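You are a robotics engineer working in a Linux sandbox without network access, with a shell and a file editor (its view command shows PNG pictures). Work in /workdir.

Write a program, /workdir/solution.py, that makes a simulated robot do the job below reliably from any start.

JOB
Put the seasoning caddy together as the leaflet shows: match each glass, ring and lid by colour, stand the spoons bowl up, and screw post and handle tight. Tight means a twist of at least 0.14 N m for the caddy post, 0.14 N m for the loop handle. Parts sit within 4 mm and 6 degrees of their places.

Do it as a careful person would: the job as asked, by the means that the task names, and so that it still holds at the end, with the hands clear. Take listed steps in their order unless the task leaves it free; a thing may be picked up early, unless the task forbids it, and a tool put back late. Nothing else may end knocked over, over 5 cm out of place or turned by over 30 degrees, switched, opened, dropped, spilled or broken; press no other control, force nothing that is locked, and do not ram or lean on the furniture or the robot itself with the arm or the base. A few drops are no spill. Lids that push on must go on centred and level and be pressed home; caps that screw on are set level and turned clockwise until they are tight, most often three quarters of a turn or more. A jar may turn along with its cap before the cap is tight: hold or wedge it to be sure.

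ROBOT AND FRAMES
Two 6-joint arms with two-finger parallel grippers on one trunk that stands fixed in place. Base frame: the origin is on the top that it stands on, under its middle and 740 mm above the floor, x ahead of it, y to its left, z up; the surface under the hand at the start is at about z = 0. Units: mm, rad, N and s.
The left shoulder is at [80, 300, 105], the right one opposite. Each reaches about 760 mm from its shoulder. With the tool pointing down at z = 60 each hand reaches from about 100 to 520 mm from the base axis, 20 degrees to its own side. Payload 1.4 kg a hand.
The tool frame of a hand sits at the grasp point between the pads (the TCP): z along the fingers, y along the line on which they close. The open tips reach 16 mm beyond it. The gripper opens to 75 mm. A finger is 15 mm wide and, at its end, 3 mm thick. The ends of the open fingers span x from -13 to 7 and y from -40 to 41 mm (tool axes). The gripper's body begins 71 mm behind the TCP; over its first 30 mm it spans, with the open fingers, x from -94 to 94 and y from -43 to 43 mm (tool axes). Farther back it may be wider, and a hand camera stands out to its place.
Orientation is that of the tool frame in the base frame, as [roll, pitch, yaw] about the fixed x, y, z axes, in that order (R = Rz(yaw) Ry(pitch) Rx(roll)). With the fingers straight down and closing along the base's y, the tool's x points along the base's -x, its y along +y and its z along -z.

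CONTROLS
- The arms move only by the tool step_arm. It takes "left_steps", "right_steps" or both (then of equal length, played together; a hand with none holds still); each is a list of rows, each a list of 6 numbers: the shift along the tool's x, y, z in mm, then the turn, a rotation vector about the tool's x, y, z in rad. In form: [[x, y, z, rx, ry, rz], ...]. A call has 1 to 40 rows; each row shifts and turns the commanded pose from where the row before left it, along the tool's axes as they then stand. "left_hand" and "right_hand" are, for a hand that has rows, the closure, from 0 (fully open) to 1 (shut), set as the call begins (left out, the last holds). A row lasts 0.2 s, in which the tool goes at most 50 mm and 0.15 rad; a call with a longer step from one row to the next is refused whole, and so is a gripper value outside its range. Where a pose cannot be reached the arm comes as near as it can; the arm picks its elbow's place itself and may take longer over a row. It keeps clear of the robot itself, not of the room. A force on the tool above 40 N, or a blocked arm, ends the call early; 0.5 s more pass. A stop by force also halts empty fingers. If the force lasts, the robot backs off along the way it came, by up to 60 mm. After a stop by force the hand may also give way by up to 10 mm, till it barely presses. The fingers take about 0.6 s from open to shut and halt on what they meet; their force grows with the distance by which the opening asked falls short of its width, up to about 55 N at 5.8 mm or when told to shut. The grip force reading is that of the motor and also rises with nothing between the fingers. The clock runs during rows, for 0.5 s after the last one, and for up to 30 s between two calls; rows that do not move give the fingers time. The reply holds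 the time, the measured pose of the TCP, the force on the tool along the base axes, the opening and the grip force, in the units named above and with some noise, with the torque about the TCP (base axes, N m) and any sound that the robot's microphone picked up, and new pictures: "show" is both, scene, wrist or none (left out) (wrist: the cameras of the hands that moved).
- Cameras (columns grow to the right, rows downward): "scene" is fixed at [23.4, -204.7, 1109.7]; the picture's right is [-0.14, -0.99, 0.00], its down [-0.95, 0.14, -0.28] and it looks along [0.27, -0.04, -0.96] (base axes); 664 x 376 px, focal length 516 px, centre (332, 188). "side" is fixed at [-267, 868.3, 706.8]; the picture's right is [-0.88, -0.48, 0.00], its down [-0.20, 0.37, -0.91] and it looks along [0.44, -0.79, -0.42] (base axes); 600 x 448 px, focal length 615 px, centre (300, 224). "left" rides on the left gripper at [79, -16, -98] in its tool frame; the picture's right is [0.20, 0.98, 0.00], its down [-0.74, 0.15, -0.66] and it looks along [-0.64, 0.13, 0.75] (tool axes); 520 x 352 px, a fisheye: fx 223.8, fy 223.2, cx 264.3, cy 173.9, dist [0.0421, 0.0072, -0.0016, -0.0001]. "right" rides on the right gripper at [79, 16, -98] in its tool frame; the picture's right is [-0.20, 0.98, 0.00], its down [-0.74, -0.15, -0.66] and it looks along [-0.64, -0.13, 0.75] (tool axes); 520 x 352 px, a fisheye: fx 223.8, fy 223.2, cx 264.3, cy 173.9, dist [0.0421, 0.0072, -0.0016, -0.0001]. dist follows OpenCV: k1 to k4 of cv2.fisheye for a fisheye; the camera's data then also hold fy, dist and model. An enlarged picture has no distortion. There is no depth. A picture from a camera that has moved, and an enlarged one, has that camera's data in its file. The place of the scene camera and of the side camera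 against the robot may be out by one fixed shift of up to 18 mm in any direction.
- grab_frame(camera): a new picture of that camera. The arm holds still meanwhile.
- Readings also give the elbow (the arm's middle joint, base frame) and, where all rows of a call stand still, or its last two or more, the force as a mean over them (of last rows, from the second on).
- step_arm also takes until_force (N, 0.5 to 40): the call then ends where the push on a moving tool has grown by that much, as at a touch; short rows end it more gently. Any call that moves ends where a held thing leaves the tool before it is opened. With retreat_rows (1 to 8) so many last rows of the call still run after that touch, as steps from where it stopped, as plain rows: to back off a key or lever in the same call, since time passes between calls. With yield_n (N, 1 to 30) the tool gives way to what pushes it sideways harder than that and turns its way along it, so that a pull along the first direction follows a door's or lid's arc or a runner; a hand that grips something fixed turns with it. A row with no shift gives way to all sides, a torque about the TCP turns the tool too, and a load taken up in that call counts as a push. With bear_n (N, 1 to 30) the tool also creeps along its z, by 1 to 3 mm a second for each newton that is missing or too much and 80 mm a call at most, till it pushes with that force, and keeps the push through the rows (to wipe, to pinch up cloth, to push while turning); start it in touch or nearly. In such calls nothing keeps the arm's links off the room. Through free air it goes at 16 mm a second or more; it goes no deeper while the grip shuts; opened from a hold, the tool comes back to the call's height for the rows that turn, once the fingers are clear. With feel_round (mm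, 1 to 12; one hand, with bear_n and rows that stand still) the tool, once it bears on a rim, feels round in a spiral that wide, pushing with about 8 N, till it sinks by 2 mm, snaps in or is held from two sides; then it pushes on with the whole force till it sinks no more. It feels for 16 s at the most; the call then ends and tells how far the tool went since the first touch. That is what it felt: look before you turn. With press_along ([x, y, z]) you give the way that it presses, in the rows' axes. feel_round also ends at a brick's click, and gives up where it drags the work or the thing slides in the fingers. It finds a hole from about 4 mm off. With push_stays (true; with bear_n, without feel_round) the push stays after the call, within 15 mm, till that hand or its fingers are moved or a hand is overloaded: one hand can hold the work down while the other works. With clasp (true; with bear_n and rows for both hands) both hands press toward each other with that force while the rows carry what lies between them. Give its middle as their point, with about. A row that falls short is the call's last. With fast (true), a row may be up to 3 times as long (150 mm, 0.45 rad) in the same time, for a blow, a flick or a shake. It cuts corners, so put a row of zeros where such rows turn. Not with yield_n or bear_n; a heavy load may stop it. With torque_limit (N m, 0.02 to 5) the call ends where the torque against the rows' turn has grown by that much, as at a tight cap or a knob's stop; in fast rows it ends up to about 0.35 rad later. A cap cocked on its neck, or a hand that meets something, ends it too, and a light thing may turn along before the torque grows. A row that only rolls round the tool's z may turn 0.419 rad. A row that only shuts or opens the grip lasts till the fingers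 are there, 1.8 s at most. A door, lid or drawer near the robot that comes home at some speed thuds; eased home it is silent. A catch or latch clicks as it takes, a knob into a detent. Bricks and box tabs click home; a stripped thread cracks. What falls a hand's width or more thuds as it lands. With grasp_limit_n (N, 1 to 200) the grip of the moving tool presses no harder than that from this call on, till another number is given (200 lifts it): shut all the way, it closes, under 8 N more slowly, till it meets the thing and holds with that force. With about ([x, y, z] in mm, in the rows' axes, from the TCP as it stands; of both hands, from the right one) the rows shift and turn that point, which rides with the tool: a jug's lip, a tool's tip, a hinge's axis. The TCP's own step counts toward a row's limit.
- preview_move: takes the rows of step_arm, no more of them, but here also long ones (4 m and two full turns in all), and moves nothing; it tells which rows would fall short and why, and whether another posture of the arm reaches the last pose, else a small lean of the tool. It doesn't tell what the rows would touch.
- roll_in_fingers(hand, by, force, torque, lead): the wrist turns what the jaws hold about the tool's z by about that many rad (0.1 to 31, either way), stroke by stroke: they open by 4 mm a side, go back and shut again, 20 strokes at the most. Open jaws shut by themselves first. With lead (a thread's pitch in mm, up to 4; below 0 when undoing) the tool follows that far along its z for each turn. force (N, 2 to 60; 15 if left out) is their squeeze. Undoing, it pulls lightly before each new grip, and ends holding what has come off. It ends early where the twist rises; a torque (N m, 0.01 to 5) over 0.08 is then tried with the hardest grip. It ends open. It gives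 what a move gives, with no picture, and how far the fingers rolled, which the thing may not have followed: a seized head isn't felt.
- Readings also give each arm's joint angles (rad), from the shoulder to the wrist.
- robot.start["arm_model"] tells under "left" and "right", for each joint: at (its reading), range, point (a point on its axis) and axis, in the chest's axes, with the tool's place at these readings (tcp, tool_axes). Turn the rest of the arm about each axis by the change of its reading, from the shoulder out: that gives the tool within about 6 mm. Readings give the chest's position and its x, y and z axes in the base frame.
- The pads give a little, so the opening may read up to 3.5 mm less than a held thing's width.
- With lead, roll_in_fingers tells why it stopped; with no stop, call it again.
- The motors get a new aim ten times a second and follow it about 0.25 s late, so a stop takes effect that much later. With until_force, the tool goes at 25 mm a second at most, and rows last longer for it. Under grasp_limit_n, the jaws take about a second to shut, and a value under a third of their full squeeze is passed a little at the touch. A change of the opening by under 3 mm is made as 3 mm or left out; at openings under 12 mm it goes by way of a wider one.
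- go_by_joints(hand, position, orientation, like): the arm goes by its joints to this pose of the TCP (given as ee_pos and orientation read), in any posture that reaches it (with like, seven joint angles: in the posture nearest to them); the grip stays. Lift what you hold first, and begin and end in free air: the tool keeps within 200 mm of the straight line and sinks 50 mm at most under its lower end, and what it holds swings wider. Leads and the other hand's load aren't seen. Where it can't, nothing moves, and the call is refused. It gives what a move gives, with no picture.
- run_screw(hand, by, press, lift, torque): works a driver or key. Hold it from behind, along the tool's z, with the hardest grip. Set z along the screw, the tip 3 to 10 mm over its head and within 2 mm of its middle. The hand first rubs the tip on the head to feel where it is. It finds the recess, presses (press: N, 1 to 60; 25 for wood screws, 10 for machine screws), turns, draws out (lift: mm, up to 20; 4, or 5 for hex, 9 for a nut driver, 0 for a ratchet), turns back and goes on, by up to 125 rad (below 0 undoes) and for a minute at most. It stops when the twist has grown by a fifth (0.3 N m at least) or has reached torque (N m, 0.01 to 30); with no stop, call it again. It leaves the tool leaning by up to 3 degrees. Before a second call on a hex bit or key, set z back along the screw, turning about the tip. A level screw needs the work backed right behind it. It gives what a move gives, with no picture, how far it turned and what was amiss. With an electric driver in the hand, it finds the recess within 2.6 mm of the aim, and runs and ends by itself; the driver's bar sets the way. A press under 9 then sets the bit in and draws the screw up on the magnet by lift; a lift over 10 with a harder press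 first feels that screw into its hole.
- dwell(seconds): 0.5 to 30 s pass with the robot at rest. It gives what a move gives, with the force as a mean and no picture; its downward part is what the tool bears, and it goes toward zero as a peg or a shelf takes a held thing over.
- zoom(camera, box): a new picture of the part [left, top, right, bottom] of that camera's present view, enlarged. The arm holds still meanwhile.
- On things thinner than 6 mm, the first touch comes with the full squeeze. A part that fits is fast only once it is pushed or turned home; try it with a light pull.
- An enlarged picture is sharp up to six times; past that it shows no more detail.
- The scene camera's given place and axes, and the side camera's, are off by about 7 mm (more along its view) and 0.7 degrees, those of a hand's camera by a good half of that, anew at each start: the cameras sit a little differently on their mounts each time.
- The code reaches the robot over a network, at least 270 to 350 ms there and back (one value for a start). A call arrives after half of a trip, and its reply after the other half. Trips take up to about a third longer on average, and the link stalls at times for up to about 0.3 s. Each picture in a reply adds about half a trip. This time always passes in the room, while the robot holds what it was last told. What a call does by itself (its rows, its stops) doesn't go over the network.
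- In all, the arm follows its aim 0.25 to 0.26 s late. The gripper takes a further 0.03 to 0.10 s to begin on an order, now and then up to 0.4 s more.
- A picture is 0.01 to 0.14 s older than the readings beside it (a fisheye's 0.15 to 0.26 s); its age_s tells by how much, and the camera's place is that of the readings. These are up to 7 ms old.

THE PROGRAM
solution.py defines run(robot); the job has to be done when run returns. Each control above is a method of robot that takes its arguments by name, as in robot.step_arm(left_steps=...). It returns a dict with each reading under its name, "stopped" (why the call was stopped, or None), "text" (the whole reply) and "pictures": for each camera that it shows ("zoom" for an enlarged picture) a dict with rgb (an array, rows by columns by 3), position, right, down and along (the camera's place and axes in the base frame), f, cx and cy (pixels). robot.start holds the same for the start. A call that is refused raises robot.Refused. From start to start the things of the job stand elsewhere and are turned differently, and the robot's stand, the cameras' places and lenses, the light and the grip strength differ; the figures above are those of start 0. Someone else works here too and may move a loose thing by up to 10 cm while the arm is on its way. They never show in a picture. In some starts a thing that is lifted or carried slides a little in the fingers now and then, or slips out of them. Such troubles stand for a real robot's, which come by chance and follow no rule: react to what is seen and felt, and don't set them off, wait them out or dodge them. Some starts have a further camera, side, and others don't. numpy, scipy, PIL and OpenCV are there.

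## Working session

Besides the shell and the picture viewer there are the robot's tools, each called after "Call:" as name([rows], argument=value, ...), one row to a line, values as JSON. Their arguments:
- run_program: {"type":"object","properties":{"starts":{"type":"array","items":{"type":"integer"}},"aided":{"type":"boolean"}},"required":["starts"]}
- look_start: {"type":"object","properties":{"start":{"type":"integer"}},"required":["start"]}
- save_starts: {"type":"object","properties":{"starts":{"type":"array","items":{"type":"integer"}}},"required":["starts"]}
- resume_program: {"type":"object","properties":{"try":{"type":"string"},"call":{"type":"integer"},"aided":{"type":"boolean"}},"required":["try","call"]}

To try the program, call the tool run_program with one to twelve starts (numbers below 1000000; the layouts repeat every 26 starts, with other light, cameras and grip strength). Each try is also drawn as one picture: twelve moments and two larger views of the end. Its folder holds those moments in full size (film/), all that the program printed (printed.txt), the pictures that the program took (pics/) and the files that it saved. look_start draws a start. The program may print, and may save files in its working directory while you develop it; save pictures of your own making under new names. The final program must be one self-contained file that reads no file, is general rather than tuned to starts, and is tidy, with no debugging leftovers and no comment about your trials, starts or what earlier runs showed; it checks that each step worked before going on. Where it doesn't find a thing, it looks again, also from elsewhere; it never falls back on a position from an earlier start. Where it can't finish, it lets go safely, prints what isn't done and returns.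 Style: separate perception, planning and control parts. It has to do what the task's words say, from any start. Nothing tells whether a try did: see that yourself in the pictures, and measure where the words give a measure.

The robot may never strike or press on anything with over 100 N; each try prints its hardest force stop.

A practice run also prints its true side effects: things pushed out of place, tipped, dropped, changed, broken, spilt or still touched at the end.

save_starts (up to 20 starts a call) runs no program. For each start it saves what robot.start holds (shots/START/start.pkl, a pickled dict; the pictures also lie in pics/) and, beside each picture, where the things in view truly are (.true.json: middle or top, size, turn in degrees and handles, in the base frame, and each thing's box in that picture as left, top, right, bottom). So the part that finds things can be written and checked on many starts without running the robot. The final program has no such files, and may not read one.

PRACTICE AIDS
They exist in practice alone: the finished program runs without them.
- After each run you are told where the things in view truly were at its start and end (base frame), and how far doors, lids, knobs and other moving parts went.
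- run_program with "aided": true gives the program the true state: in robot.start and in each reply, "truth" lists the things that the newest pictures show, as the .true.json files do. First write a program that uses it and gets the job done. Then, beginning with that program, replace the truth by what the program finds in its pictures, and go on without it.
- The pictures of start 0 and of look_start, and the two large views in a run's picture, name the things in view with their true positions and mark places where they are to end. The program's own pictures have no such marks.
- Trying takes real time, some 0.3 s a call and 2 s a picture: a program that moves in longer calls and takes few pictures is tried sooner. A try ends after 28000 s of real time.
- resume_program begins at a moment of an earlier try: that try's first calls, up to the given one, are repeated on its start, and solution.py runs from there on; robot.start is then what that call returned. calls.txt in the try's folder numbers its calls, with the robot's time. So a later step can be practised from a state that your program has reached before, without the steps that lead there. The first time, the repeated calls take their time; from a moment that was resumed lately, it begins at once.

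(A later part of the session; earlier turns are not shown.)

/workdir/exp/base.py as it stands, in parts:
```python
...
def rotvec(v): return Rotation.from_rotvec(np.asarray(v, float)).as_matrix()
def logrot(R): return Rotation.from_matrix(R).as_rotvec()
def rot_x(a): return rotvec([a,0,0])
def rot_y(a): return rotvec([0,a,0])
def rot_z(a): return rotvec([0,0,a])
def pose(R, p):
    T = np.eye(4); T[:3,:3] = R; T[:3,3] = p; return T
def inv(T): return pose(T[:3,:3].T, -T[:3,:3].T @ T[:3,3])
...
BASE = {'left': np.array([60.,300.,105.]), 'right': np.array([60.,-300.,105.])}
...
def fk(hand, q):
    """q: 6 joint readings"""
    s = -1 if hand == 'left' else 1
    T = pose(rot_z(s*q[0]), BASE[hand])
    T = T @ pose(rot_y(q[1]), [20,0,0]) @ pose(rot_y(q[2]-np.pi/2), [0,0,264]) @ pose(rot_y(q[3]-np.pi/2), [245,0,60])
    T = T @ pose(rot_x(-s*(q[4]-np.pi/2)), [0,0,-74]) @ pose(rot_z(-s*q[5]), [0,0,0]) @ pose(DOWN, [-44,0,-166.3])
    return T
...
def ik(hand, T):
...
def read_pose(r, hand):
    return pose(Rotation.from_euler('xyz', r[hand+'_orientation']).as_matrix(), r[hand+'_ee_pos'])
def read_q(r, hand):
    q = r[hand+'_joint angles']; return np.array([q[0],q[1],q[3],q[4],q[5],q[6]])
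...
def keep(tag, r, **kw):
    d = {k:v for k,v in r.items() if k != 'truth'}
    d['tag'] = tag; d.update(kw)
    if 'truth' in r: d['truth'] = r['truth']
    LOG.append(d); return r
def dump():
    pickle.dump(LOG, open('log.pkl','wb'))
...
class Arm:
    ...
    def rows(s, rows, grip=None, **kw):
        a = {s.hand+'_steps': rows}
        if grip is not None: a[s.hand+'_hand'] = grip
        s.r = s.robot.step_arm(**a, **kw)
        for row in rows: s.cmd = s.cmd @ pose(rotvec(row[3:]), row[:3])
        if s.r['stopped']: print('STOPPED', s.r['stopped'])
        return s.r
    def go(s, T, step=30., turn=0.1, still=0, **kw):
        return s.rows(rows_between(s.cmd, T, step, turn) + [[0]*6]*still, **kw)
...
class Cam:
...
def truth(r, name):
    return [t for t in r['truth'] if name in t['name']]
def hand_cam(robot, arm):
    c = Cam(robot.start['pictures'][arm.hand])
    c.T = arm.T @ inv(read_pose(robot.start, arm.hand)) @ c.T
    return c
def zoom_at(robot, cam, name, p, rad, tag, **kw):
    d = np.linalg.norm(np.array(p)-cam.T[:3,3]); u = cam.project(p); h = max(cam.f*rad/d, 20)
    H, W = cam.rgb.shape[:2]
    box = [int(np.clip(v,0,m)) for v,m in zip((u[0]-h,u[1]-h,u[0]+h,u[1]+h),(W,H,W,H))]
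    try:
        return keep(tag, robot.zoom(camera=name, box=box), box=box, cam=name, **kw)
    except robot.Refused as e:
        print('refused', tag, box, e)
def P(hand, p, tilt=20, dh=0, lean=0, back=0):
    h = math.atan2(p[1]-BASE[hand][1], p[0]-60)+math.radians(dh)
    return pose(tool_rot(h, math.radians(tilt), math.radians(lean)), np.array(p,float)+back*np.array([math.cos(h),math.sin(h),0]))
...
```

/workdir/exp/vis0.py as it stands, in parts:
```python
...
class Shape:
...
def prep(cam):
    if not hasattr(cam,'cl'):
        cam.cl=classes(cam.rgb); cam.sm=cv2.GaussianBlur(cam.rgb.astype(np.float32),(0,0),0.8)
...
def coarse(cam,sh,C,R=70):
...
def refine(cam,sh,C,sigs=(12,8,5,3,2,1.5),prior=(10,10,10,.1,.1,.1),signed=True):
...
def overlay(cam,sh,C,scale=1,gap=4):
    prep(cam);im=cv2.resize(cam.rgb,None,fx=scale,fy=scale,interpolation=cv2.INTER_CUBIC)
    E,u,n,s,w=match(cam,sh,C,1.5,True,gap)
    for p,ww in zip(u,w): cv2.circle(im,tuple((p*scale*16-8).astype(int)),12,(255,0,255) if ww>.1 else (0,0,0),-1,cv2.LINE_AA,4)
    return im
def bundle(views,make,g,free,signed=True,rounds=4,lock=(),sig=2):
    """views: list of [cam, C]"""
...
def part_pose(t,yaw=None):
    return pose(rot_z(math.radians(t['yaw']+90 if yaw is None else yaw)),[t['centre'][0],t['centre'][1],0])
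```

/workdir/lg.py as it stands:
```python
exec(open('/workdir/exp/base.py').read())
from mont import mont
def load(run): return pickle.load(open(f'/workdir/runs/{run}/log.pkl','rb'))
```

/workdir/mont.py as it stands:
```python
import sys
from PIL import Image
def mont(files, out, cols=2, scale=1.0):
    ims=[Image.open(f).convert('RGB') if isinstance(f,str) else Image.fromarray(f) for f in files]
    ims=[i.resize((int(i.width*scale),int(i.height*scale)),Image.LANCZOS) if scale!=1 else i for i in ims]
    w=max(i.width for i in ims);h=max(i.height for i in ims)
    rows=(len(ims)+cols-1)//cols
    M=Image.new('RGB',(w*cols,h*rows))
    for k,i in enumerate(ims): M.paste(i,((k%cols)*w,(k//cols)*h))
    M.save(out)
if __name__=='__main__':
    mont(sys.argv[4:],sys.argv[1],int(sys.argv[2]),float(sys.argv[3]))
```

View /workdir/tmp/a.png

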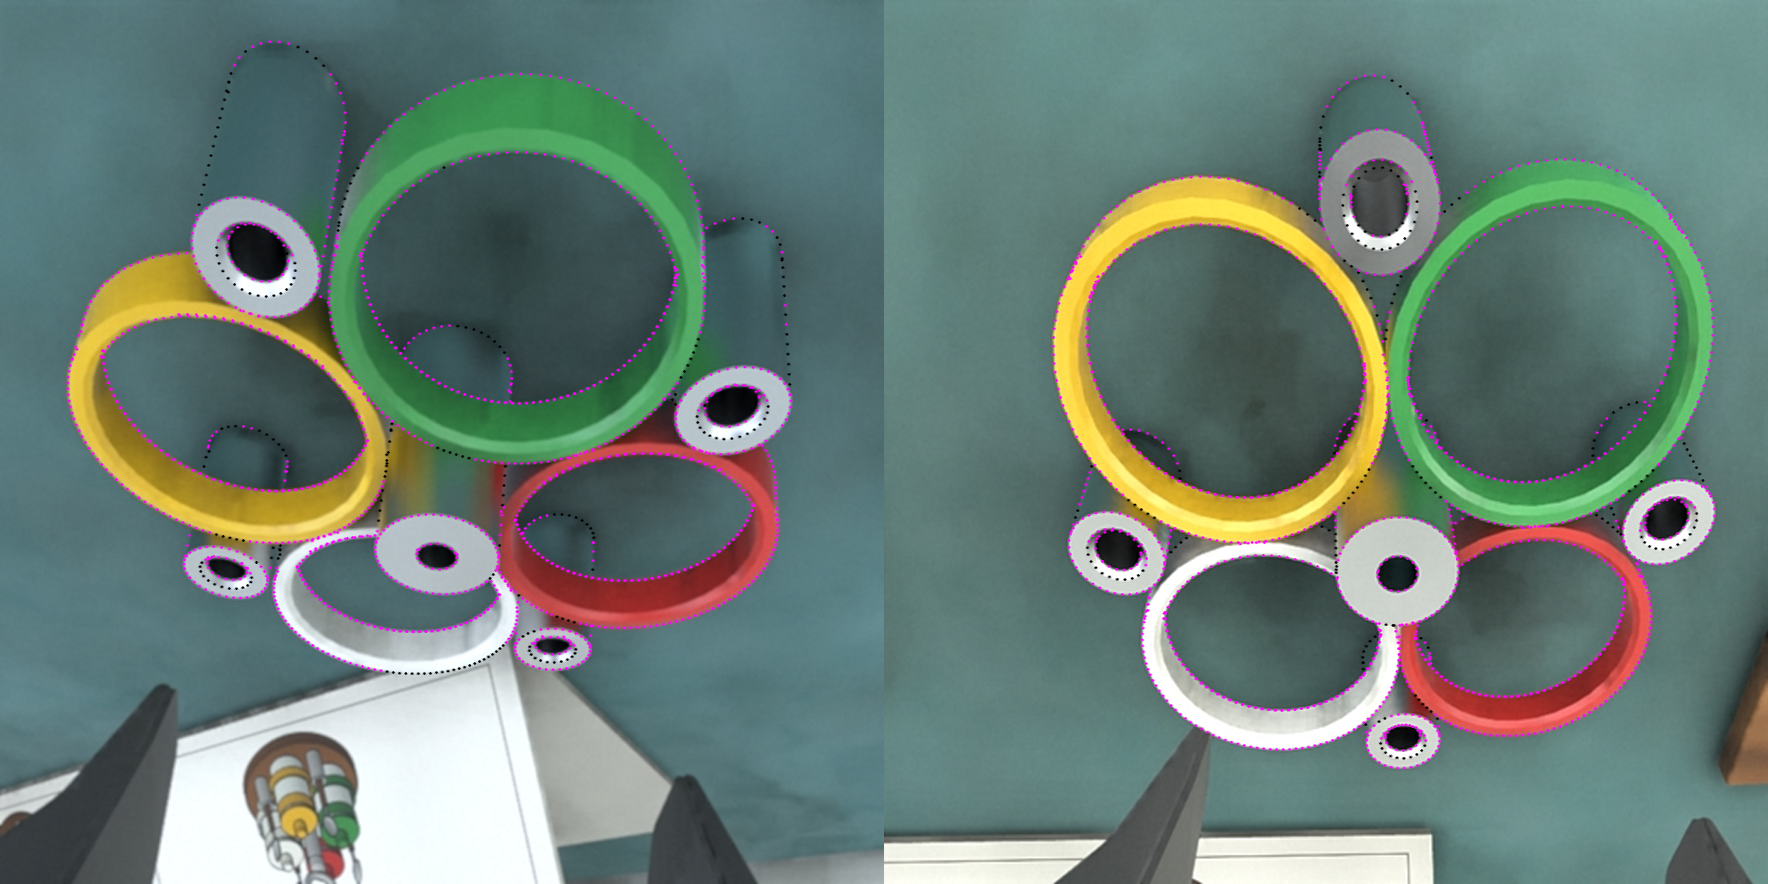

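```bash
cd /workdir; cat > exp/k1.py <<'EOF'
exec(open('lg.py').read())
from scipy.optimize import least_squares
g,Cs=pickle.load(open('tmp/frame.pkl','rb'));k=0
def joints(hand,q):
    s = -1 if hand == 'left' else 1
    T = pose(rot_z(s*q[0]), BASE[hand]);out=[(T[:3,3],s*T[:3,2])]
    for M in (pose(rot_y(q[1]), [20,0,0]), pose(rot_y(q[2]-np.pi/2), [0,0,264]), pose(rot_y(q[3]-np.pi/2), [245,0,60])):
        T=T@M;out.append((T[:3,3],T[:3,1]))
    T=T@pose(rot_x(-s*(q[4]-np.pi/2)), [0,0,-74]);out.append((T[:3,3],-s*T[:3,0]));out.append((T[:3,3],-s*T[:3,2]))
    return out
def lever(hand,q):
    J=joints(hand,q);T=fk(hand,q)
    coms=[((J[1][0]+J[2][0])/2,1.2),((J[2][0]+J[3][0])/2,1.0),(J[3][0],.45),(J[4][0],.4),(T[:3,3]+T[:3,:3]@[-35,0,-100],.8)]
    first=[0,0,1,2,4,4]
    return np.array([sum(m*9.81*np.cross(c-p,[0,0,-1])@a/1000 for c,m in coms[first[i]:]) for i,(p,a) in enumerate(J)])
for run in('004_start0','004_start7'):
    L=load(run);t=truth(L[0],'frame')[0];Tp=pose(rot_z(math.radians(t['yaw']+90)),[t['centre'][0],t['centre'][1],0])
    D=[]
    for d in L:
        if d['tag']!='frame':continue
        cam=Cam(d['pictures']['zoom']);Tt=Tp@Cs[k];k+=1
        Tr=read_pose(d['read'],'left');M=inv(Tr)@cam.T
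        D.append((Tr,cam.T,Tt,read_q(d['read'],'left')))
    M=np.mean([inv(d[0])@d[1] for d in D],0);u,_,vt=np.linalg.svd(M[:3,:3]);M[:3,:3]=u@vt;print(M[:3,3],np.std([(inv(d[0])@d[1])[:3,3] for d in D],0))
    Q=[ik('left',d[1]@inv(M))[0] for d in D]
    for i,(d,q) in enumerate(zip(D,Q)):
        if i%3==0 or i>21:
            E=inv(d[1]@inv(M))@d[2]@inv(M);print(np.degrees(q).round(0),E[:3,3],np.degrees(logrot(E[:3,:3])),np.degrees(ik('left',d[2]@inv(M))[0]-q),lever('left',q))
    def res(x,mode):
        out=[]
        for d,q in zip(D,Q):
            dq=x[:6].copy()
            if mode>0:dq+=x[12:18]*lever('left',q)
            if mode>1:dq+=x[21:27]*np.tanh(lever('left',q)/.1)
            if mode>2:dq+=x[27:33]*(q-np.mean(Q,0))
            T=fk('left',q+dq)@M@pose(rotvec(x[9:12]),x[6:9])
            E=inv(T)@pose(rot_z(x[20]),[x[18],x[19],0]+Tp[:3,3]-rot_z(x[20])@Tp[:3,3])@d[2]
            out.append(np.r_[E[:3,3],logrot(E[:3,:3])*200])
        return np.r_[np.ravel(out),x/np.r_[[.05]*6,[4]*3,[.007]*3,[.02]*6,.3,.3,.005,[.02]*6,[.02]*6]*.2]
    for mode in range(4):
        r=least_squares(res,np.zeros(33),args=(mode,),x_scale='jac');x=r.x;e=r.fun[:-33].reshape(-1,6)
        print('mode',mode,'rms',e.std(0),'\n off',np.degrees(x[:6]),'mount',x[6:9],np.degrees(x[9:12]),'comp',np.degrees(x[12:18]),'\n play',np.degrees(x[21:27]),'gain',x[27:33]*100)
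EOF
python3 exp/k1.py
```

```text
[ 78.7  -16.6  -98.25] [0.19 0.17 0.16]
[ 29.   5. 100.  44.  77. -32.] [-2.16 -1.06 -2.29] [-1.74 -0.76 -0.34] [ 0.74 -1.41  1.4  -1.7   1.49  1.32] [0.   6.72 5.97 0.66 0.07 0.01]
[ 32.  31.  62.  84.  85. -11.] [-0.46 -1.96  1.63] [-1.74 -1.57 -0.67] [ 0.8  -2.18  3.48 -3.22  1.5   1.61] [ 0.    9.62  5.24  0.01  0.03 -0.01]
[36. 34. 57. 84. 95. 13.] [ 1.15 -2.11  0.67] [-0.66 -2.15 -1.3 ] [ 0.66 -2.69  4.33 -3.51  1.22  1.76] [ 0.    9.92  5.23  0.05 -0.03  0.  ]
[34. 21. 77. 64. 91. 22.] [ 2.89 -3.13 -1.17] [-0.21 -2.17 -0.75] [ 0.98 -2.4   3.37 -2.86  1.35  1.61] [ 0.    8.62  5.66  0.37  0.01 -0.01]
[35. 36. 56. 84. 95. 15.] [ 1.89 -3.82  0.8 ] [-0.65 -2.27 -1.03] [ 0.96 -2.87  4.74 -3.78  1.34  1.81] [ 0.   10.24  5.24  0.03 -0.02  0.  ]
[ 39.  24.  78.  66. 110.  45.] [ 3.42 -1.74 -2.4 ] [ 0.68 -2.16 -1.71] [ 1.   -2.47  3.61 -2.91  1.31  2.01] [ 0.    9.    5.57  0.26 -0.12  0.01]
[ 30.  31.  60.  85.  81. -13.] [0.04 0.13 1.43] [-1.72 -1.49 -0.8 ] [ 0.46 -2.21  3.5  -3.2   1.4   1.54] [ 0.    9.53  5.22  0.04  0.07 -0.01]
[ 34.  14.  88.  57.  89. -26.] [-2.19 -1.97 -1.75] [-1.83 -1.07 -0.71] [ 0.9  -1.46  1.74 -2.04  1.52  1.57] [ 0.    7.82  5.73  0.41 -0.02  0.01]
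[34. 28. 72. 65. 90. -0.] [ 0.47 -1.63 -0.27] [-1.15 -1.81 -0.96] [ 0.6  -2.05  3.16 -2.91  1.32  1.52] [ 0.    9.54  5.6   0.29  0.   -0.  ]
[34. 28. 74. 63. 90. -0.] [ 0.35 -1.45 -0.4 ] [-1.12 -1.81 -0.97] [ 0.55 -2.    3.05 -2.85  1.28  1.49] [ 0.    9.54  5.61  0.3   0.   -0.  ]
[34. 28. 76. 61. 90. -0.] [ 0.37 -1.63 -0.49] [-1.1  -1.81 -0.95] [ 0.58 -1.97  3.   -2.82  1.27  1.49] [ 0.    9.55  5.62  0.3   0.   -0.  ]
[34. 28. 78. 59. 90. -0.] [ 0.32 -1.88 -0.45] [-1.11 -1.81 -0.91] [ 0.62 -1.92  2.93 -2.81  1.3   1.49] [ 0.    9.56  5.62  0.3   0.   -0.  ]
[34. 28. 80. 57. 90. -0.] [ 0.44 -1.24 -0.46] [-1.09 -1.8  -0.95] [ 0.52 -1.9   2.91 -2.81  1.25  1.43] [ 0.    9.56  5.6   0.3   0.   -0.  ]
[34. 28. 79. 58. 90. -0.] [ 0.4  -1.17 -0.23] [-1.16 -1.8  -0.96] [ 0.54 -1.89  2.93 -2.83  1.32  1.46] [ 0.    9.55  5.6   0.29  0.   -0.  ]
[34. 28. 77. 60. 90. -0.] [ 0.86 -1.63 -0.16] [-1.12 -1.78 -0.92] [ 0.59 -2.01  3.14 -2.89  1.29  1.48] [ 0.    9.57  5.6   0.28  0.   -0.  ]
[34. 28. 74. 63. 90. -0.] [ 0.27 -1.51 -0.18] [-1.13 -1.78 -0.96] [ 0.57 -1.93  2.99 -2.83  1.3   1.5 ] [ 0.    9.57  5.61  0.29  0.   -0.  ]
[34. 28. 72. 65. 90. -0.] [ 0.39 -1.51 -0.29] [-1.14 -1.82 -0.98] [ 0.57 -2.05  3.16 -2.91  1.31  1.52] [ 0.    9.58  5.6   0.29  0.   -0.  ]
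mode 0 rms [0.65 0.54 0.41 0.25 0.38 0.32] 
 off [ 1.23 -0.5   0.66 -2.2   1.54  1.16] mount [ 3.95 -0.41 -0.42] [ 0.28 -0.1  -0.23] comp [ 0. -0.  0.  0. -0.  0.] 
 play [0. 0. 0. 0. 0. 0.] gain [0. 0. 0. 0. 0. 0.]
mode 1 rms [0.67 0.34 0.29 0.17 0.4  0.32] 
 off [ 1.26 -2.26  3.49 -2.11  1.49  1.13] mount [ 4.52 -3.08  0.67] [ 0.18 -0.08 -0.23] comp [ 0.    0.12 -0.44  1.17  0.75  1.77] 
 play [0. 0. 0. 0. 0. 0.] gain [0. 0. 0. 0. 0. 0.]
mode 2 rms [0.66 0.34 0.29 0.18 0.4  0.32] 
 off [ 1.26 -1.98  3.01 -2.07  1.49  1.13] mount [ 4.54 -3.17  0.74] [ 0.17 -0.08 -0.23] comp [-0.    0.12 -0.44  1.19  0.61  0.06] 
 play [-0.   -0.32  0.48 -0.01  0.03  0.65] gain [0. 0. 0. 0. 0. 0.]
mode 3 rms [0.66 0.33 0.27 0.16 0.37 0.31] 
 off [ 1.26 -4.39  4.79 -2.16  1.48  1.15] mount [ 4.35 -2.19  0.56] [-0.05 -0.12 -0.26] comp [-0.    0.42 -0.75  1.29 -0.66  0.07] 
 play [-0.   -0.7   0.77 -0.07 -0.08  0.69] gain [-0.68 -4.28 -0.46 -0.37 -2.13  0.25]
[ 78.7  -16.06 -98.24] [0.22 0.18 0.18]
[  3. -10. 115.  45.  76. -32.] [ 1.39 -7.13 -1.5 ] [ 0.15 -1.69 -0.09] [ 0.34 -2.41  2.53 -1.59 -0.85  0.73] [0.   4.45 5.97 0.65 0.07 0.01]
[  8.  13.  87.  76.  85. -11.] [ 0.95 -8.34  0.08] [ 0.99 -1.79 -0.08] [ 0.69 -2.07  2.32 -1.9  -1.26  0.94] [ 0.    7.26  5.33  0.02  0.03 -0.01]
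[12. 17. 82. 78. 95. 13.] [ 1.54 -7.45  0.02] [ 1.63 -1.21 -0.61] [ 0.56 -1.49  1.89 -1.92 -1.27  1.06] [ 0.    7.75  5.31  0.01 -0.03  0.  ]
[ 9.  5. 97. 60. 91. 22.] [ 2.58 -8.16 -1.22] [ 1.59 -1.01 -0.17] [ 0.97 -1.32  1.44 -1.65 -0.78  1.06] [ 0.    6.36  5.68  0.37  0.01 -0.01]
[11. 22. 78. 80. 94. 15.] [ 1.31 -8.73  0.44] [ 1.65 -1.26 -0.38] [ 0.75 -1.42  1.93 -2.12 -1.27  1.04] [ 0.    8.4   5.23 -0.08 -0.02  0.  ]
[ 17.   8.  98.  61. 110.  45.] [ 2.7  -6.85 -0.81] [ 1.58 -0.24 -0.74] [ 0.66 -0.54  0.83 -1.45 -0.78  0.96] [ 0.    6.75  5.56  0.25 -0.13  0.01]
[  6.  13.  86.  78.  81. -13.] [ 0.97 -6.97  0.02] [ 0.91 -1.88 -0.25] [ 0.4  -2.13  2.36 -1.95 -1.28  0.94] [ 0.    7.16  5.33  0.04  0.07 -0.01]
[  9.  -2. 106.  55.  89. -26.] [ 0.68 -8.97 -0.43] [ 0.59 -1.69 -0.13] [ 0.82 -2.12  2.41 -1.59 -0.96  0.93] [ 0.    5.45  5.74  0.42 -0.02  0.01]
[10. 11. 96. 58. 90. -0.] [ 1.64 -6.63 -0.66] [ 1.17 -1.46 -0.39] [ 0.5  -1.74  2.15 -1.89 -1.02  0.88] [ 0.    7.17  5.61  0.3  -0.    0.  ]
[10. 11. 96. 57. 90. -0.] [ 1.5  -7.06 -0.74] [ 1.17 -1.47 -0.34] [ 0.58 -1.71  2.12 -1.89 -1.    0.91] [ 0.    7.22  5.62  0.31 -0.    0.  ]
[10. 11. 99. 55. 90. -0.] [ 1.68 -7.27 -0.9 ] [ 1.18 -1.46 -0.3 ] [ 0.62 -1.74  2.13 -1.87 -1.    0.9 ] [ 0.    7.25  5.59  0.3  -0.    0.  ]
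[ 10.  12. 100.  53.  90.  -0.] [ 1.6  -7.6  -0.72] [ 1.18 -1.43 -0.25] [ 0.68 -1.66  2.08 -1.87 -0.98  0.92] [ 0.    7.26  5.57  0.3  -0.    0.  ]
[ 10.  12. 102.  50.  90.  -0.] [ 1.83 -7.12 -0.78] [ 1.16 -1.42 -0.33] [ 0.59 -1.69  2.13 -1.87 -0.99  0.91] [ 0.    7.27  5.53  0.3  -0.    0.  ]
[ 10.  12. 102.  52.  90.  -0.] [ 1.63 -6.95 -0.58] [ 1.17 -1.43 -0.39] [ 0.56 -1.65  2.08 -1.87 -1.01  0.94] [ 0.    7.25  5.52  0.28 -0.    0.  ]
[ 10.  12. 100.  54.  90.  -0.] [ 1.89 -7.01 -0.57] [ 1.2  -1.43 -0.37] [ 0.55 -1.72  2.17 -1.9  -1.05  0.92] [ 0.    7.28  5.55  0.28 -0.    0.  ]
[10. 12. 98. 56. 90. -0.] [ 1.78 -7.15 -0.39] [ 1.19 -1.43 -0.35] [ 0.58 -1.7   2.17 -1.91 -1.03  0.93] [ 0.    7.29  5.57  0.28 -0.    0.  ]
[10. 12. 95. 58. 90. -0.] [ 1.79 -6.93 -0.47] [ 1.2  -1.42 -0.37] [ 0.54 -1.71  2.17 -1.89 -1.05  0.9 ] [ 0.    7.31  5.59  0.28 -0.    0.  ]
mode 0 rms [0.41 0.25 0.27 0.21 0.28 0.26] 
 off [-0.31 -0.73  1.03 -1.49 -1.05 -0.28] mount [-5.15 -1.81 -2.25] [-0.19 -0.38 -0.17] comp [-0. -0.  0. -0. -0.  0.] 
 play [0. 0. 0. 0. 0. 0.] gain [0. 0. 0. 0. 0. 0.]
mode 1 rms [0.41 0.2  0.18 0.13 0.28 0.24] 
 off [-0.3  -1.36  2.1  -1.39 -1.09 -0.28] mount [-4.85 -3.09 -1.83] [-0.2  -0.35 -0.15] comp [ 0.    0.05 -0.19  0.64 -0.03  1.55] 
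 play [0. 0. 0. 0. 0. 0.] gain [0. 0. 0. 0. 0. 0.]
mode 2 rms [0.41 0.19 0.19 0.12 0.27 0.23] 
 off [-0.31 -1.17  1.69 -1.35 -1.09 -0.28] mount [-4.87 -3.2  -1.75] [-0.22 -0.36 -0.16] comp [ 0.    0.05 -0.17  0.55 -0.77  0.06] 
 play [ 0.   -0.19  0.27  0.04  0.11  0.58] gain [0. 0. 0. 0. 0. 0.]
mode 3 rms [0.41 0.19 0.19 0.11 0.27 0.23] 
 off [-0.3  -1.79  2.34 -1.42 -1.08 -0.28] mount [-4.88 -2.92 -1.91] [-0.28 -0.37 -0.17] comp [-0.    0.16 -0.29  0.68 -1.07  0.05] 
 play [-0.   -0.29  0.37  0.05  0.08  0.55] gain [-0.43 -1.49  0.06  0.24 -0.62  0.03]
```

```bash
cd /workdir; cat > exp/g_parts.py <<'EOF'
exec(open('lg.py').read());exec(open('exp/vis0.py').read())
LL=[load('004_start0'),load('004_start7')]
def getviews(tags,sh,R=80):
    out=[]
    for L in LL:
        for d in L:
            if d['tag'] not in tags: continue
            cam=Cam(d['pictures']['zoom']);prep(cam);cam.tag=d['tag']
            s=sh(d['tag']);C,sc=coarse(cam,s,inv(part_pose(truth(L[0],d['tag'])[0],0))@cam.T,R)
            C,q,rms=refine(cam,s,C,prior=(10,10,10,.05,.05,.0001));out.append([cam,C]);print(d['tag'],round(sc,2),round(q,2),round(rms,2),end='; ')
    print();return out
ims=[]
def foot(g): return Shape([(0,0,[(0,0,'wood'),(g['r0'],0,'wood'),(87,g['z0'],'wood'),(87,g['z1'],'wood'),(g['r2'],g['z2'],'wood'),(g['rs'],g['z2'],'mirror'),(g['rs'],g['zt'],'steel'),(g['rs'],g['zc'],'steel'),(g['rt'],80,'steel'),(0,80,None)])])
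g=dict(r0=86,z0=1,z1=12,r2=85,z2=14,rs=4,zt=68,zc=79,rt=3.2)
V=getviews(['foot'],lambda t:foot(g))
for k in range(2): g=bundle(V,foot,g,['z1','z2','r2','rs','zt','rt'],lock=[5],sig=3-k)
ims.append(overlay(V[3][0],foot(g),V[3][1],1.7))
def glass(g,c): return Shape([(0,0,[(27.5,g['b0'],c),(27.5,g['b1'],c),(27,g['b1'],c),(27,g['b0'],c),(27.5,g['b0'],None)]),(0,0,[(0,g['f0'],'filling'),(g['fr'],g['f0'],'filling'),(g['fr'],g['f1'],'filling'),(0,g['f1'],None)])])
g=dict(b0=56,b1=71,f0=5,f1=55,fr=23)
col=dict(fish='yellow',vinegar='green',sugar='white',chilli='red')
V=getviews(list(col),lambda t:glass(g,col[t]))
for t in col:
    v=[x for x in V if x[0].tag==t]
    for k in range(2): g2=bundle(v,lambda g:glass(g,col[t]),g if k==0 else g2,['b0','f0','f1','fr'],lock=[5],sig=6-4*k,signed=False)
    if t in('fish','sugar'): ims.append(overlay(v[0][0],glass(g2,col[t]),v[0][1],1.7))
def lid(g,c): return Shape([(0,0,[(0,0,c),(23,0,c),(23,g['z0'],c),(28.5,g['z0'],c),(28.5,g['z1'],'filling'),(g['kr'],g['z2'],c),(g['kr'],g['z3'],'any'),(g['kt'],29,'filling'),(0,29,None)])])
g=dict(z0=6,z1=9,z2=14,kr=9,z3=27,kt=7)
V=[]
for L in LL:
  for d in L:
    if 'lid' in d['tag']:
        c=d['tag'].split()[0];cam=Cam(d['pictures']['zoom']);prep(cam)
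        s=Shape([(0,0,[(28.5,6,c),(28.5,9,c),(0,14,None)])]);C,sc=coarse(cam,s,inv(part_pose(truth(L[0],d['tag'])[0],0))@cam.T,110)
        C,q,rms=refine(cam,s,C,prior=(10,10,10,.02,.02,.0001));V.append([cam,C])
for k in range(3): g=bundle(V,lambda g:lid(g,'red'),g,list(g),lock=[5],sig=8-3*k,signed=False)
ims.append(overlay(V[0][0],lid(g,'yellow'),V[0][1],1.7))
mont(ims,'tmp/a.png')
EOF
time python3 exp/g_parts.py
```

```text
foot 0.63 0.86 0.49; foot 0.8 0.89 0.49; foot 0.7 0.83 0.4; foot 0.65 0.83 0.38; foot 0.69 0.83 0.43; foot 0.58 0.86 0.4; foot 0.58 0.84 0.37; foot 0.72 0.85 0.33; foot 0.63 0.85 0.41; foot 0.7 0.85 0.41; foot 0.8 0.89 0.47; foot 0.65 0.82 0.39; foot 0.59 0.87 0.39; foot 0.65 0.85 0.42; foot 0.69 0.86 0.41; foot 0.69 0.86 0.33; foot 0.55 0.86 0.45; foot 0.56 0.83 0.37; foot 0.62 0.86 0.41; foot 0.6 0.81 0.39; foot 0.54 0.87 0.4; foot 0.52 0.88 0.47; foot 0.59 0.82 0.35; foot 0.55 0.85 0.4; foot 0.61 0.83 0.41; foot 0.61 0.86 0.44; foot 0.65 0.85 0.45; foot 0.54 0.87 0.45; foot 0.54 0.85 0.39; foot 0.58 0.85 0.35; 
med res 0.1773868054151535 z1=13.32(0.04) z2=13.25(0.04) r2=87.05(0.01) rs=3.93(0.01) zt=68.23(0.05) rt=2.79(0.05)
med res 0.16947384178638458 z1=13.59(0.04) z2=13.52(0.04) r2=87.05(0.01) rs=3.95(0.01) zt=68.50(0.04) rt=3.06(0.03)
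fish 0.39 0.53 0.67; fish 0.5 0.63 0.64; vinegar 0.64 0.63 0.42; sugar 0.45 0.63 0.75; chilli 0.65 0.71 0.8; fish 0.55 0.56 0.61; fish 0.44 0.63 0.59; vinegar 0.39 0.64 0.44; sugar 0.37 0.62 0.73; chilli 0.41 0.73 0.73; 
med res 0.5510268267244101 b0=56.53(0.01) f0=6.60(0.06) f1=55.48(0.03) fr=23.33(0.02)
med res 0.40157628059387207 b0=56.50(0.01) f0=7.00(0.06) f1=55.14(0.03) fr=23.66(0.02)
med res 0.4465746767818928 b0=56.30(0.02) f0=6.55(0.09) f1=55.96(0.04) fr=23.07(0.02)
med res 0.36216168105602264 b0=56.19(0.02) f0=6.70(0.09) f1=55.80(0.04) fr=23.17(0.02)
med res 0.6601708456873894 b0=56.48(0.02) f0=5.83(0.08) f1=55.15(0.04) fr=23.22(0.02)
med res 0.4844158268533647 b0=56.81(0.02) f0=6.08(0.08) f1=55.18(0.04) fr=23.17(0.02)
med res 0.7167348712682724 b0=56.31(0.02) f0=5.94(0.09) f1=55.62(0.04) fr=23.18(0.02)
med res 0.6344090551137924 b0=56.24(0.02) f0=5.83(0.10) f1=55.42(0.04) fr=23.30(0.02)
med res 0.17178618907928467 z0=6.98(0.02) z1=9.99(0.02) z2=15.88(0.02) kr=9.53(0.00) z3=26.95(0.02) kt=7.51(0.01)
med res 0.15815146267414093 z0=6.99(0.02) z1=10.02(0.02) z2=15.92(0.02) kr=9.54(0.00) z3=26.99(0.01) kt=7.49(0.01)
med res 0.14731979370117188 z0=7.00(0.02) z1=10.04(0.02) z2=15.96(0.02) kr=9.54(0.00) z3=27.02(0.01) kt=7.49(0.01)
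real	0m13.137s
user	0m12.290s
sys	0m1.007s
```

View /workdir/tmp/a.png

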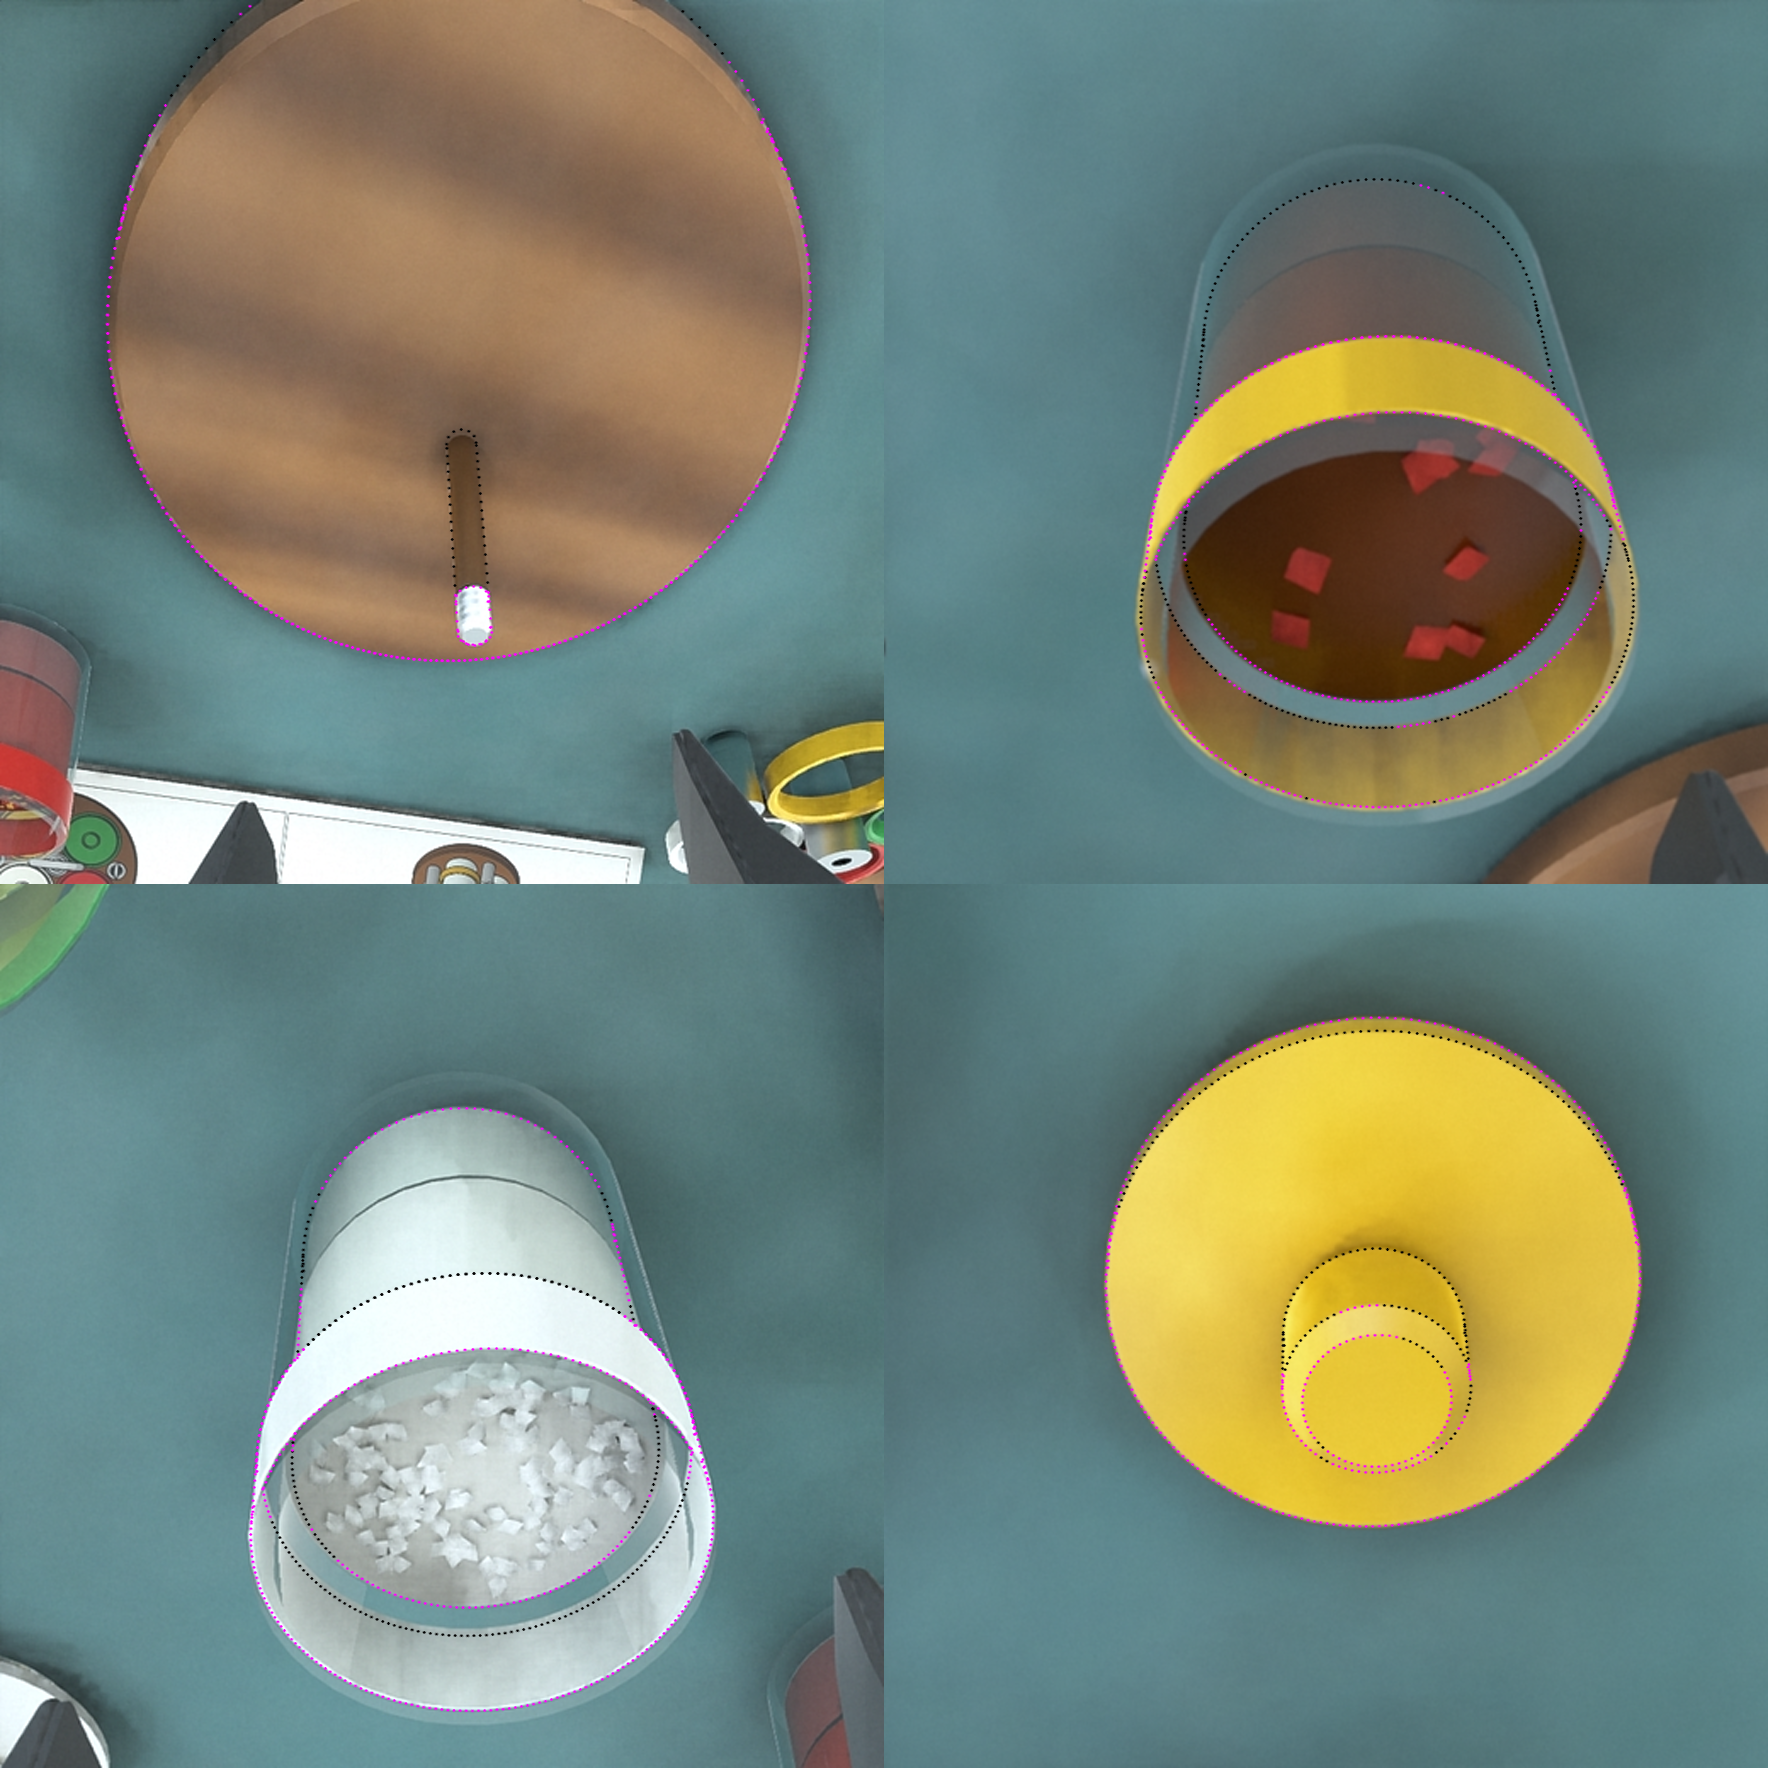

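```bash
cd /workdir
cat > exp/e3.py <<'EOF'
def run(robot):
    s = keep('start', robot.start)
    L = Arm(robot, 'left'); R = Arm(robot, 'right')
    for A in (L, R):
        p = A.T[:3,3].copy(); A.go(pose(A.T[:3,:3], p+[0,0,30])); A.go(P(A.hand, p+[0,0,90], 25))
    R.go(P('right', [60,-600,230], 25)); L.go(P('left', [60,600,230], 25))
    side = Cam(s['pictures']['side'])
    r = robot.grab_frame(camera='side')
    for t in r['truth']:
        zoom_at(robot, side, 'side', t['centre'], max(t['size'])/2+30, t['name'])
    for A, sg in ((L,1),(R,-1)):
        A.go(P(A.hand,[170,sg*520,200],15)); A.go(P(A.hand,[200,sg*330,150],0))
        for g in (0,0.25,0.5,0.75,1):
            r = A.rows([[0]*6]*4, grip=g)
            zoom_at(robot, hand_cam(robot,A), A.hand, (A.T@[-10,0,-15,1])[:3], 65, 'fingers', opening=r[A.hand+'_opening'], T=A.T)
        A.rows([[0]*6]*4, grip=0)
        d = A.T[:3,3]-side.T[:3,3]; az = math.degrees(math.atan2(d[1],d[0])) - math.degrees(math.atan2(sg*30,140))
        for k in range(4):
            dh = (az+90*k+180)%360-180
            if abs(dh) < 112:
                A.go(P(A.hand,[200,sg*330,150],0,dh), still=1)
                zoom_at(robot, side, 'side', (A.T@[-10,0,-70,1])[:3], 130, 'hand', T=A.T)
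                zoom_at(robot, side, 'side', (A.T@[-10,0,-20,1])[:3], 60, 'hand2', T=A.T)
        A.go(P(A.hand,[170,sg*520,200],15)); A.go(P(A.hand, [60,sg*600,230], 25))
    keep('scene', robot.grab_frame(camera='scene'))
    dump()
EOF
cat exp/base.py exp/e3.py > solution.py
```

```text
(no output)
```

Call:
run_program(starts=[2,12], aided=true)

```text
start 2: the program ran to its end; ended at 103 s after 72 calls; force stops 0; side effects: none; picture: runs/005_start2/film.png
truly, at the start (base frame, mm): caddy foot middle [345.0, 16.0, 40.0], turned -105.0 degrees; chilli flakes glass middle [475.0, -143.0, 38.0], turned -95.0 degrees; red lid middle [461.0, -223.0, 15.0], turned -84.0 degrees; seasoning spoon middle [311.0, -325.0, 63.0], turned -87.0 degrees; sugar glass middle [356.0, -158.0, 38.0], turned -91.0 degrees; white lid middle [337.0, -235.0, 15.0], turned -85.0 degrees; seasoning spoon middle [371.0, -322.0, 63.0], turned -87.0 degrees; fish sauce glass middle [174.0, 260.0, 38.0], turned -69.0 degrees; yellow lid middle [150.0, 360.0, 15.0], turned -103.0 degrees; seasoning spoon middle [431.0, -319.0, 63.0], turned -87.0 degrees; vinegar glass middle [147.0, -105.0, 38.0], turned -124.0 degrees; green lid middle [226.0, -273.0, 15.0], turned -58.0 degrees; seasoning spoon middle [491.0, -316.0, 63.0], turned -87.0 degrees; ring frame middle [364.0, 227.0, 26.0], turned -91.0 degrees; caddy post middle [271.0, 461.0, 44.0], turned -50.0 degrees; loop handle middle [344.0, 522.0, 51.0], turned -50.0 degrees
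truly, at the end (base frame, mm): caddy foot middle [345.0, 16.0, 40.0], turned -105.0 degrees; chilli flakes glass middle [475.0, -143.0, 38.0], turned -95.0 degrees; red lid middle [461.0, -223.0, 15.0], turned -84.0 degrees; seasoning spoon middle [311.0, -325.0, 63.0], turned -87.0 degrees; sugar glass middle [356.0, -158.0, 38.0], turned -91.0 degrees; white lid middle [337.0, -235.0, 15.0], turned -85.0 degrees; seasoning spoon middle [371.0, -322.0, 63.0], turned -87.0 degrees; fish sauce glass middle [174.0, 260.0, 38.0], turned -69.0 degrees; yellow lid middle [150.0, 360.0, 15.0], turned -103.0 degrees; seasoning spoon middle [431.0, -319.0, 63.0], turned -87.0 degrees; vinegar glass middle [147.0, -105.0, 38.0], turned -124.0 degrees; green lid middle [226.0, -273.0, 15.0], turned -58.0 degrees; seasoning spoon middle [491.0, -316.0, 63.0], turned -87.0 degrees; ring frame middle [364.0, 227.0, 26.0], turned -91.0 degrees; caddy post middle [271.0, 461.0, 44.0], turned -50.0 degrees; loop handle middle [344.0, 522.0, 51.0], turned -50.0 degrees

start 12: the program ran to its end; ended at 88 s after 69 calls; force stops 0; side effects: none; picture: runs/005_start12/film.png
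truly, at the start (base frame, mm): caddy foot middle [270.0, -142.0, 40.0], turned -73.0 degrees; chilli flakes glass middle [382.0, -335.0, 38.0], turned -70.0 degrees; red lid middle [510.0, -379.0, 15.0], turned -126.0 degrees; seasoning spoon middle [294.0, -522.0, 63.0], turned -100.0 degrees; sugar glass middle [270.0, -332.0, 38.0], turned -69.0 degrees; white lid middle [291.0, -420.0, 15.0], turned -101.0 degrees; seasoning spoon middle [354.0, -533.0, 63.0], turned -100.0 degrees; fish sauce glass middle [202.0, 34.0, 38.0], turned -61.0 degrees; yellow lid middle [103.0, 148.0, 15.0], turned -52.0 degrees; seasoning spoon middle [413.0, -543.0, 63.0], turned -100.0 degrees; vinegar glass middle [161.0, -328.0, 38.0], turned -119.0 degrees; green lid middle [162.0, -455.0, 15.0], turned -65.0 degrees; seasoning spoon middle [472.0, -553.0, 63.0], turned -100.0 degrees; ring frame middle [342.0, 72.0, 26.0], turned -88.0 degrees; caddy post middle [189.0, 270.0, 44.0], turned -63.0 degrees; loop handle middle [274.0, 313.0, 51.0], turned -63.0 degrees
truly, at the end (base frame, mm): caddy foot middle [270.0, -142.0, 40.0], turned -73.0 degrees; chilli flakes glass middle [382.0, -335.0, 38.0], turned -70.0 degrees; red lid middle [510.0, -379.0, 15.0], turned -126.0 degrees; seasoning spoon middle [294.0, -522.0, 63.0], turned -100.0 degrees; sugar glass middle [270.0, -332.0, 38.0], turned -69.0 degrees; white lid middle [291.0, -420.0, 15.0], turned -101.0 degrees; seasoning spoon middle [354.0, -533.0, 63.0], turned -100.0 degrees; fish sauce glass middle [202.0, 34.0, 38.0], turned -61.0 degrees; yellow lid middle [103.0, 148.0, 15.0], turned -52.0 degrees; seasoning spoon middle [413.0, -543.0, 63.0], turned -100.0 degrees; vinegar glass middle [161.0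, -328.0, 38.0], turned -119.0 degrees; green lid middle [162.0, -455.0, 15.0], turned -65.0 degrees; seasoning spoon middle [472.0, -553.0, 63.0], turned -100.0 degrees; ring frame middle [342.0, 72.0, 26.0], turned -88.0 degrees; caddy post middle [189.0, 270.0, 44.0], turned -63.0 degrees; loop handle middle [274.0, 313.0, 51.0], turned -63.0 degrees
```

```bash
cd /workdir; python3 - <<'EOF'
exec(open('lg.py').read())
for run in ('005_start2','005_start12'):
    L=load(run)
    print([ (i,d['tag'],d.get('opening','')) for i,d in enumerate(L)])
A=load('005_start2');B=load('005_start12')
z=lambda d:d['pictures']['zoom']['rgb']
mont([z(d) for d in A+B if d['tag'] in('hand','hand2')],'tmp/a.png',4,0.75)
mont([z(d) for d in A if d['tag'] in('caddy post','loop handle','fish sauce glass','yellow lid','caddy foot')]+[z(d) for d in B if d['tag'] in('seasoning spoon',)][:2]+[z(d) for d in B if d['tag'] in('vinegar glass','green lid')],'tmp/b.png',3,1)
EOF
```

```text
[(0, 'start', ''), (1, 'caddy foot', ''), (2, 'chilli flakes glass', ''), (3, 'red lid', ''), (4, 'seasoning spoon', ''), (5, 'sugar glass', ''), (6, 'white lid', ''), (7, 'seasoning spoon', ''), (8, 'fish sauce glass', ''), (9, 'yellow lid', ''), (10, 'seasoning spoon', ''), (11, 'vinegar glass', ''), (12, 'green lid', ''), (13, 'seasoning spoon', ''), (14, 'ring frame', ''), (15, 'caddy post', ''), (16, 'loop handle', ''), (17, 'fingers', 74.9), (18, 'fingers', 56.2), (19, 'fingers', 38.2), (20, 'fingers', 19.1), (21, 'fingers', 0.0), (22, 'hand', ''), (23, 'hand2', ''), (24, 'hand', ''), (25, 'hand2', ''), (26, 'hand', ''), (27, 'hand2', ''), (28, 'fingers', 74.9), (29, 'fingers', 56.2), (30, 'fingers', 38.2), (31, 'fingers', 19.1), (32, 'fingers', 0.0), (33, 'hand', ''), (34, 'hand2', ''), (35, 'hand', ''),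 (36, 'hand2', ''), (37, 'hand', ''), (38, 'hand2', ''), (39, 'scene', '')]
[(0, 'start', ''), (1, 'caddy foot', ''), (2, 'chilli flakes glass', ''), (3, 'red lid', ''), (4, 'seasoning spoon', ''), (5, 'sugar glass', ''), (6, 'white lid', ''), (7, 'seasoning spoon', ''), (8, 'fish sauce glass', ''), (9, 'yellow lid', ''), (10, 'seasoning spoon', ''), (11, 'vinegar glass', ''), (12, 'green lid', ''), (13, 'seasoning spoon', ''), (14, 'ring frame', ''), (15, 'caddy post', ''), (16, 'loop handle', ''), (17, 'fingers', 74.9), (18, 'fingers', 55.9), (19, 'fingers', 37.9), (20, 'fingers', 19.0), (21, 'fingers', 0.0), (22, 'hand', ''), (23, 'hand2', ''), (24, 'hand', ''), (25, 'hand2', ''), (26, 'hand', ''), (27, 'hand2', ''), (28, 'fingers', 74.9), (29, 'fingers', 55.9), (30, 'fingers', 37.9), (31, 'fingers', 19.0), (32, 'fingers', 0.0), (33, 'hand', ''), (34, 'hand2', ''), (35, 'hand', ''), (36, 'hand2', ''), (37, 'scene', '')]
```

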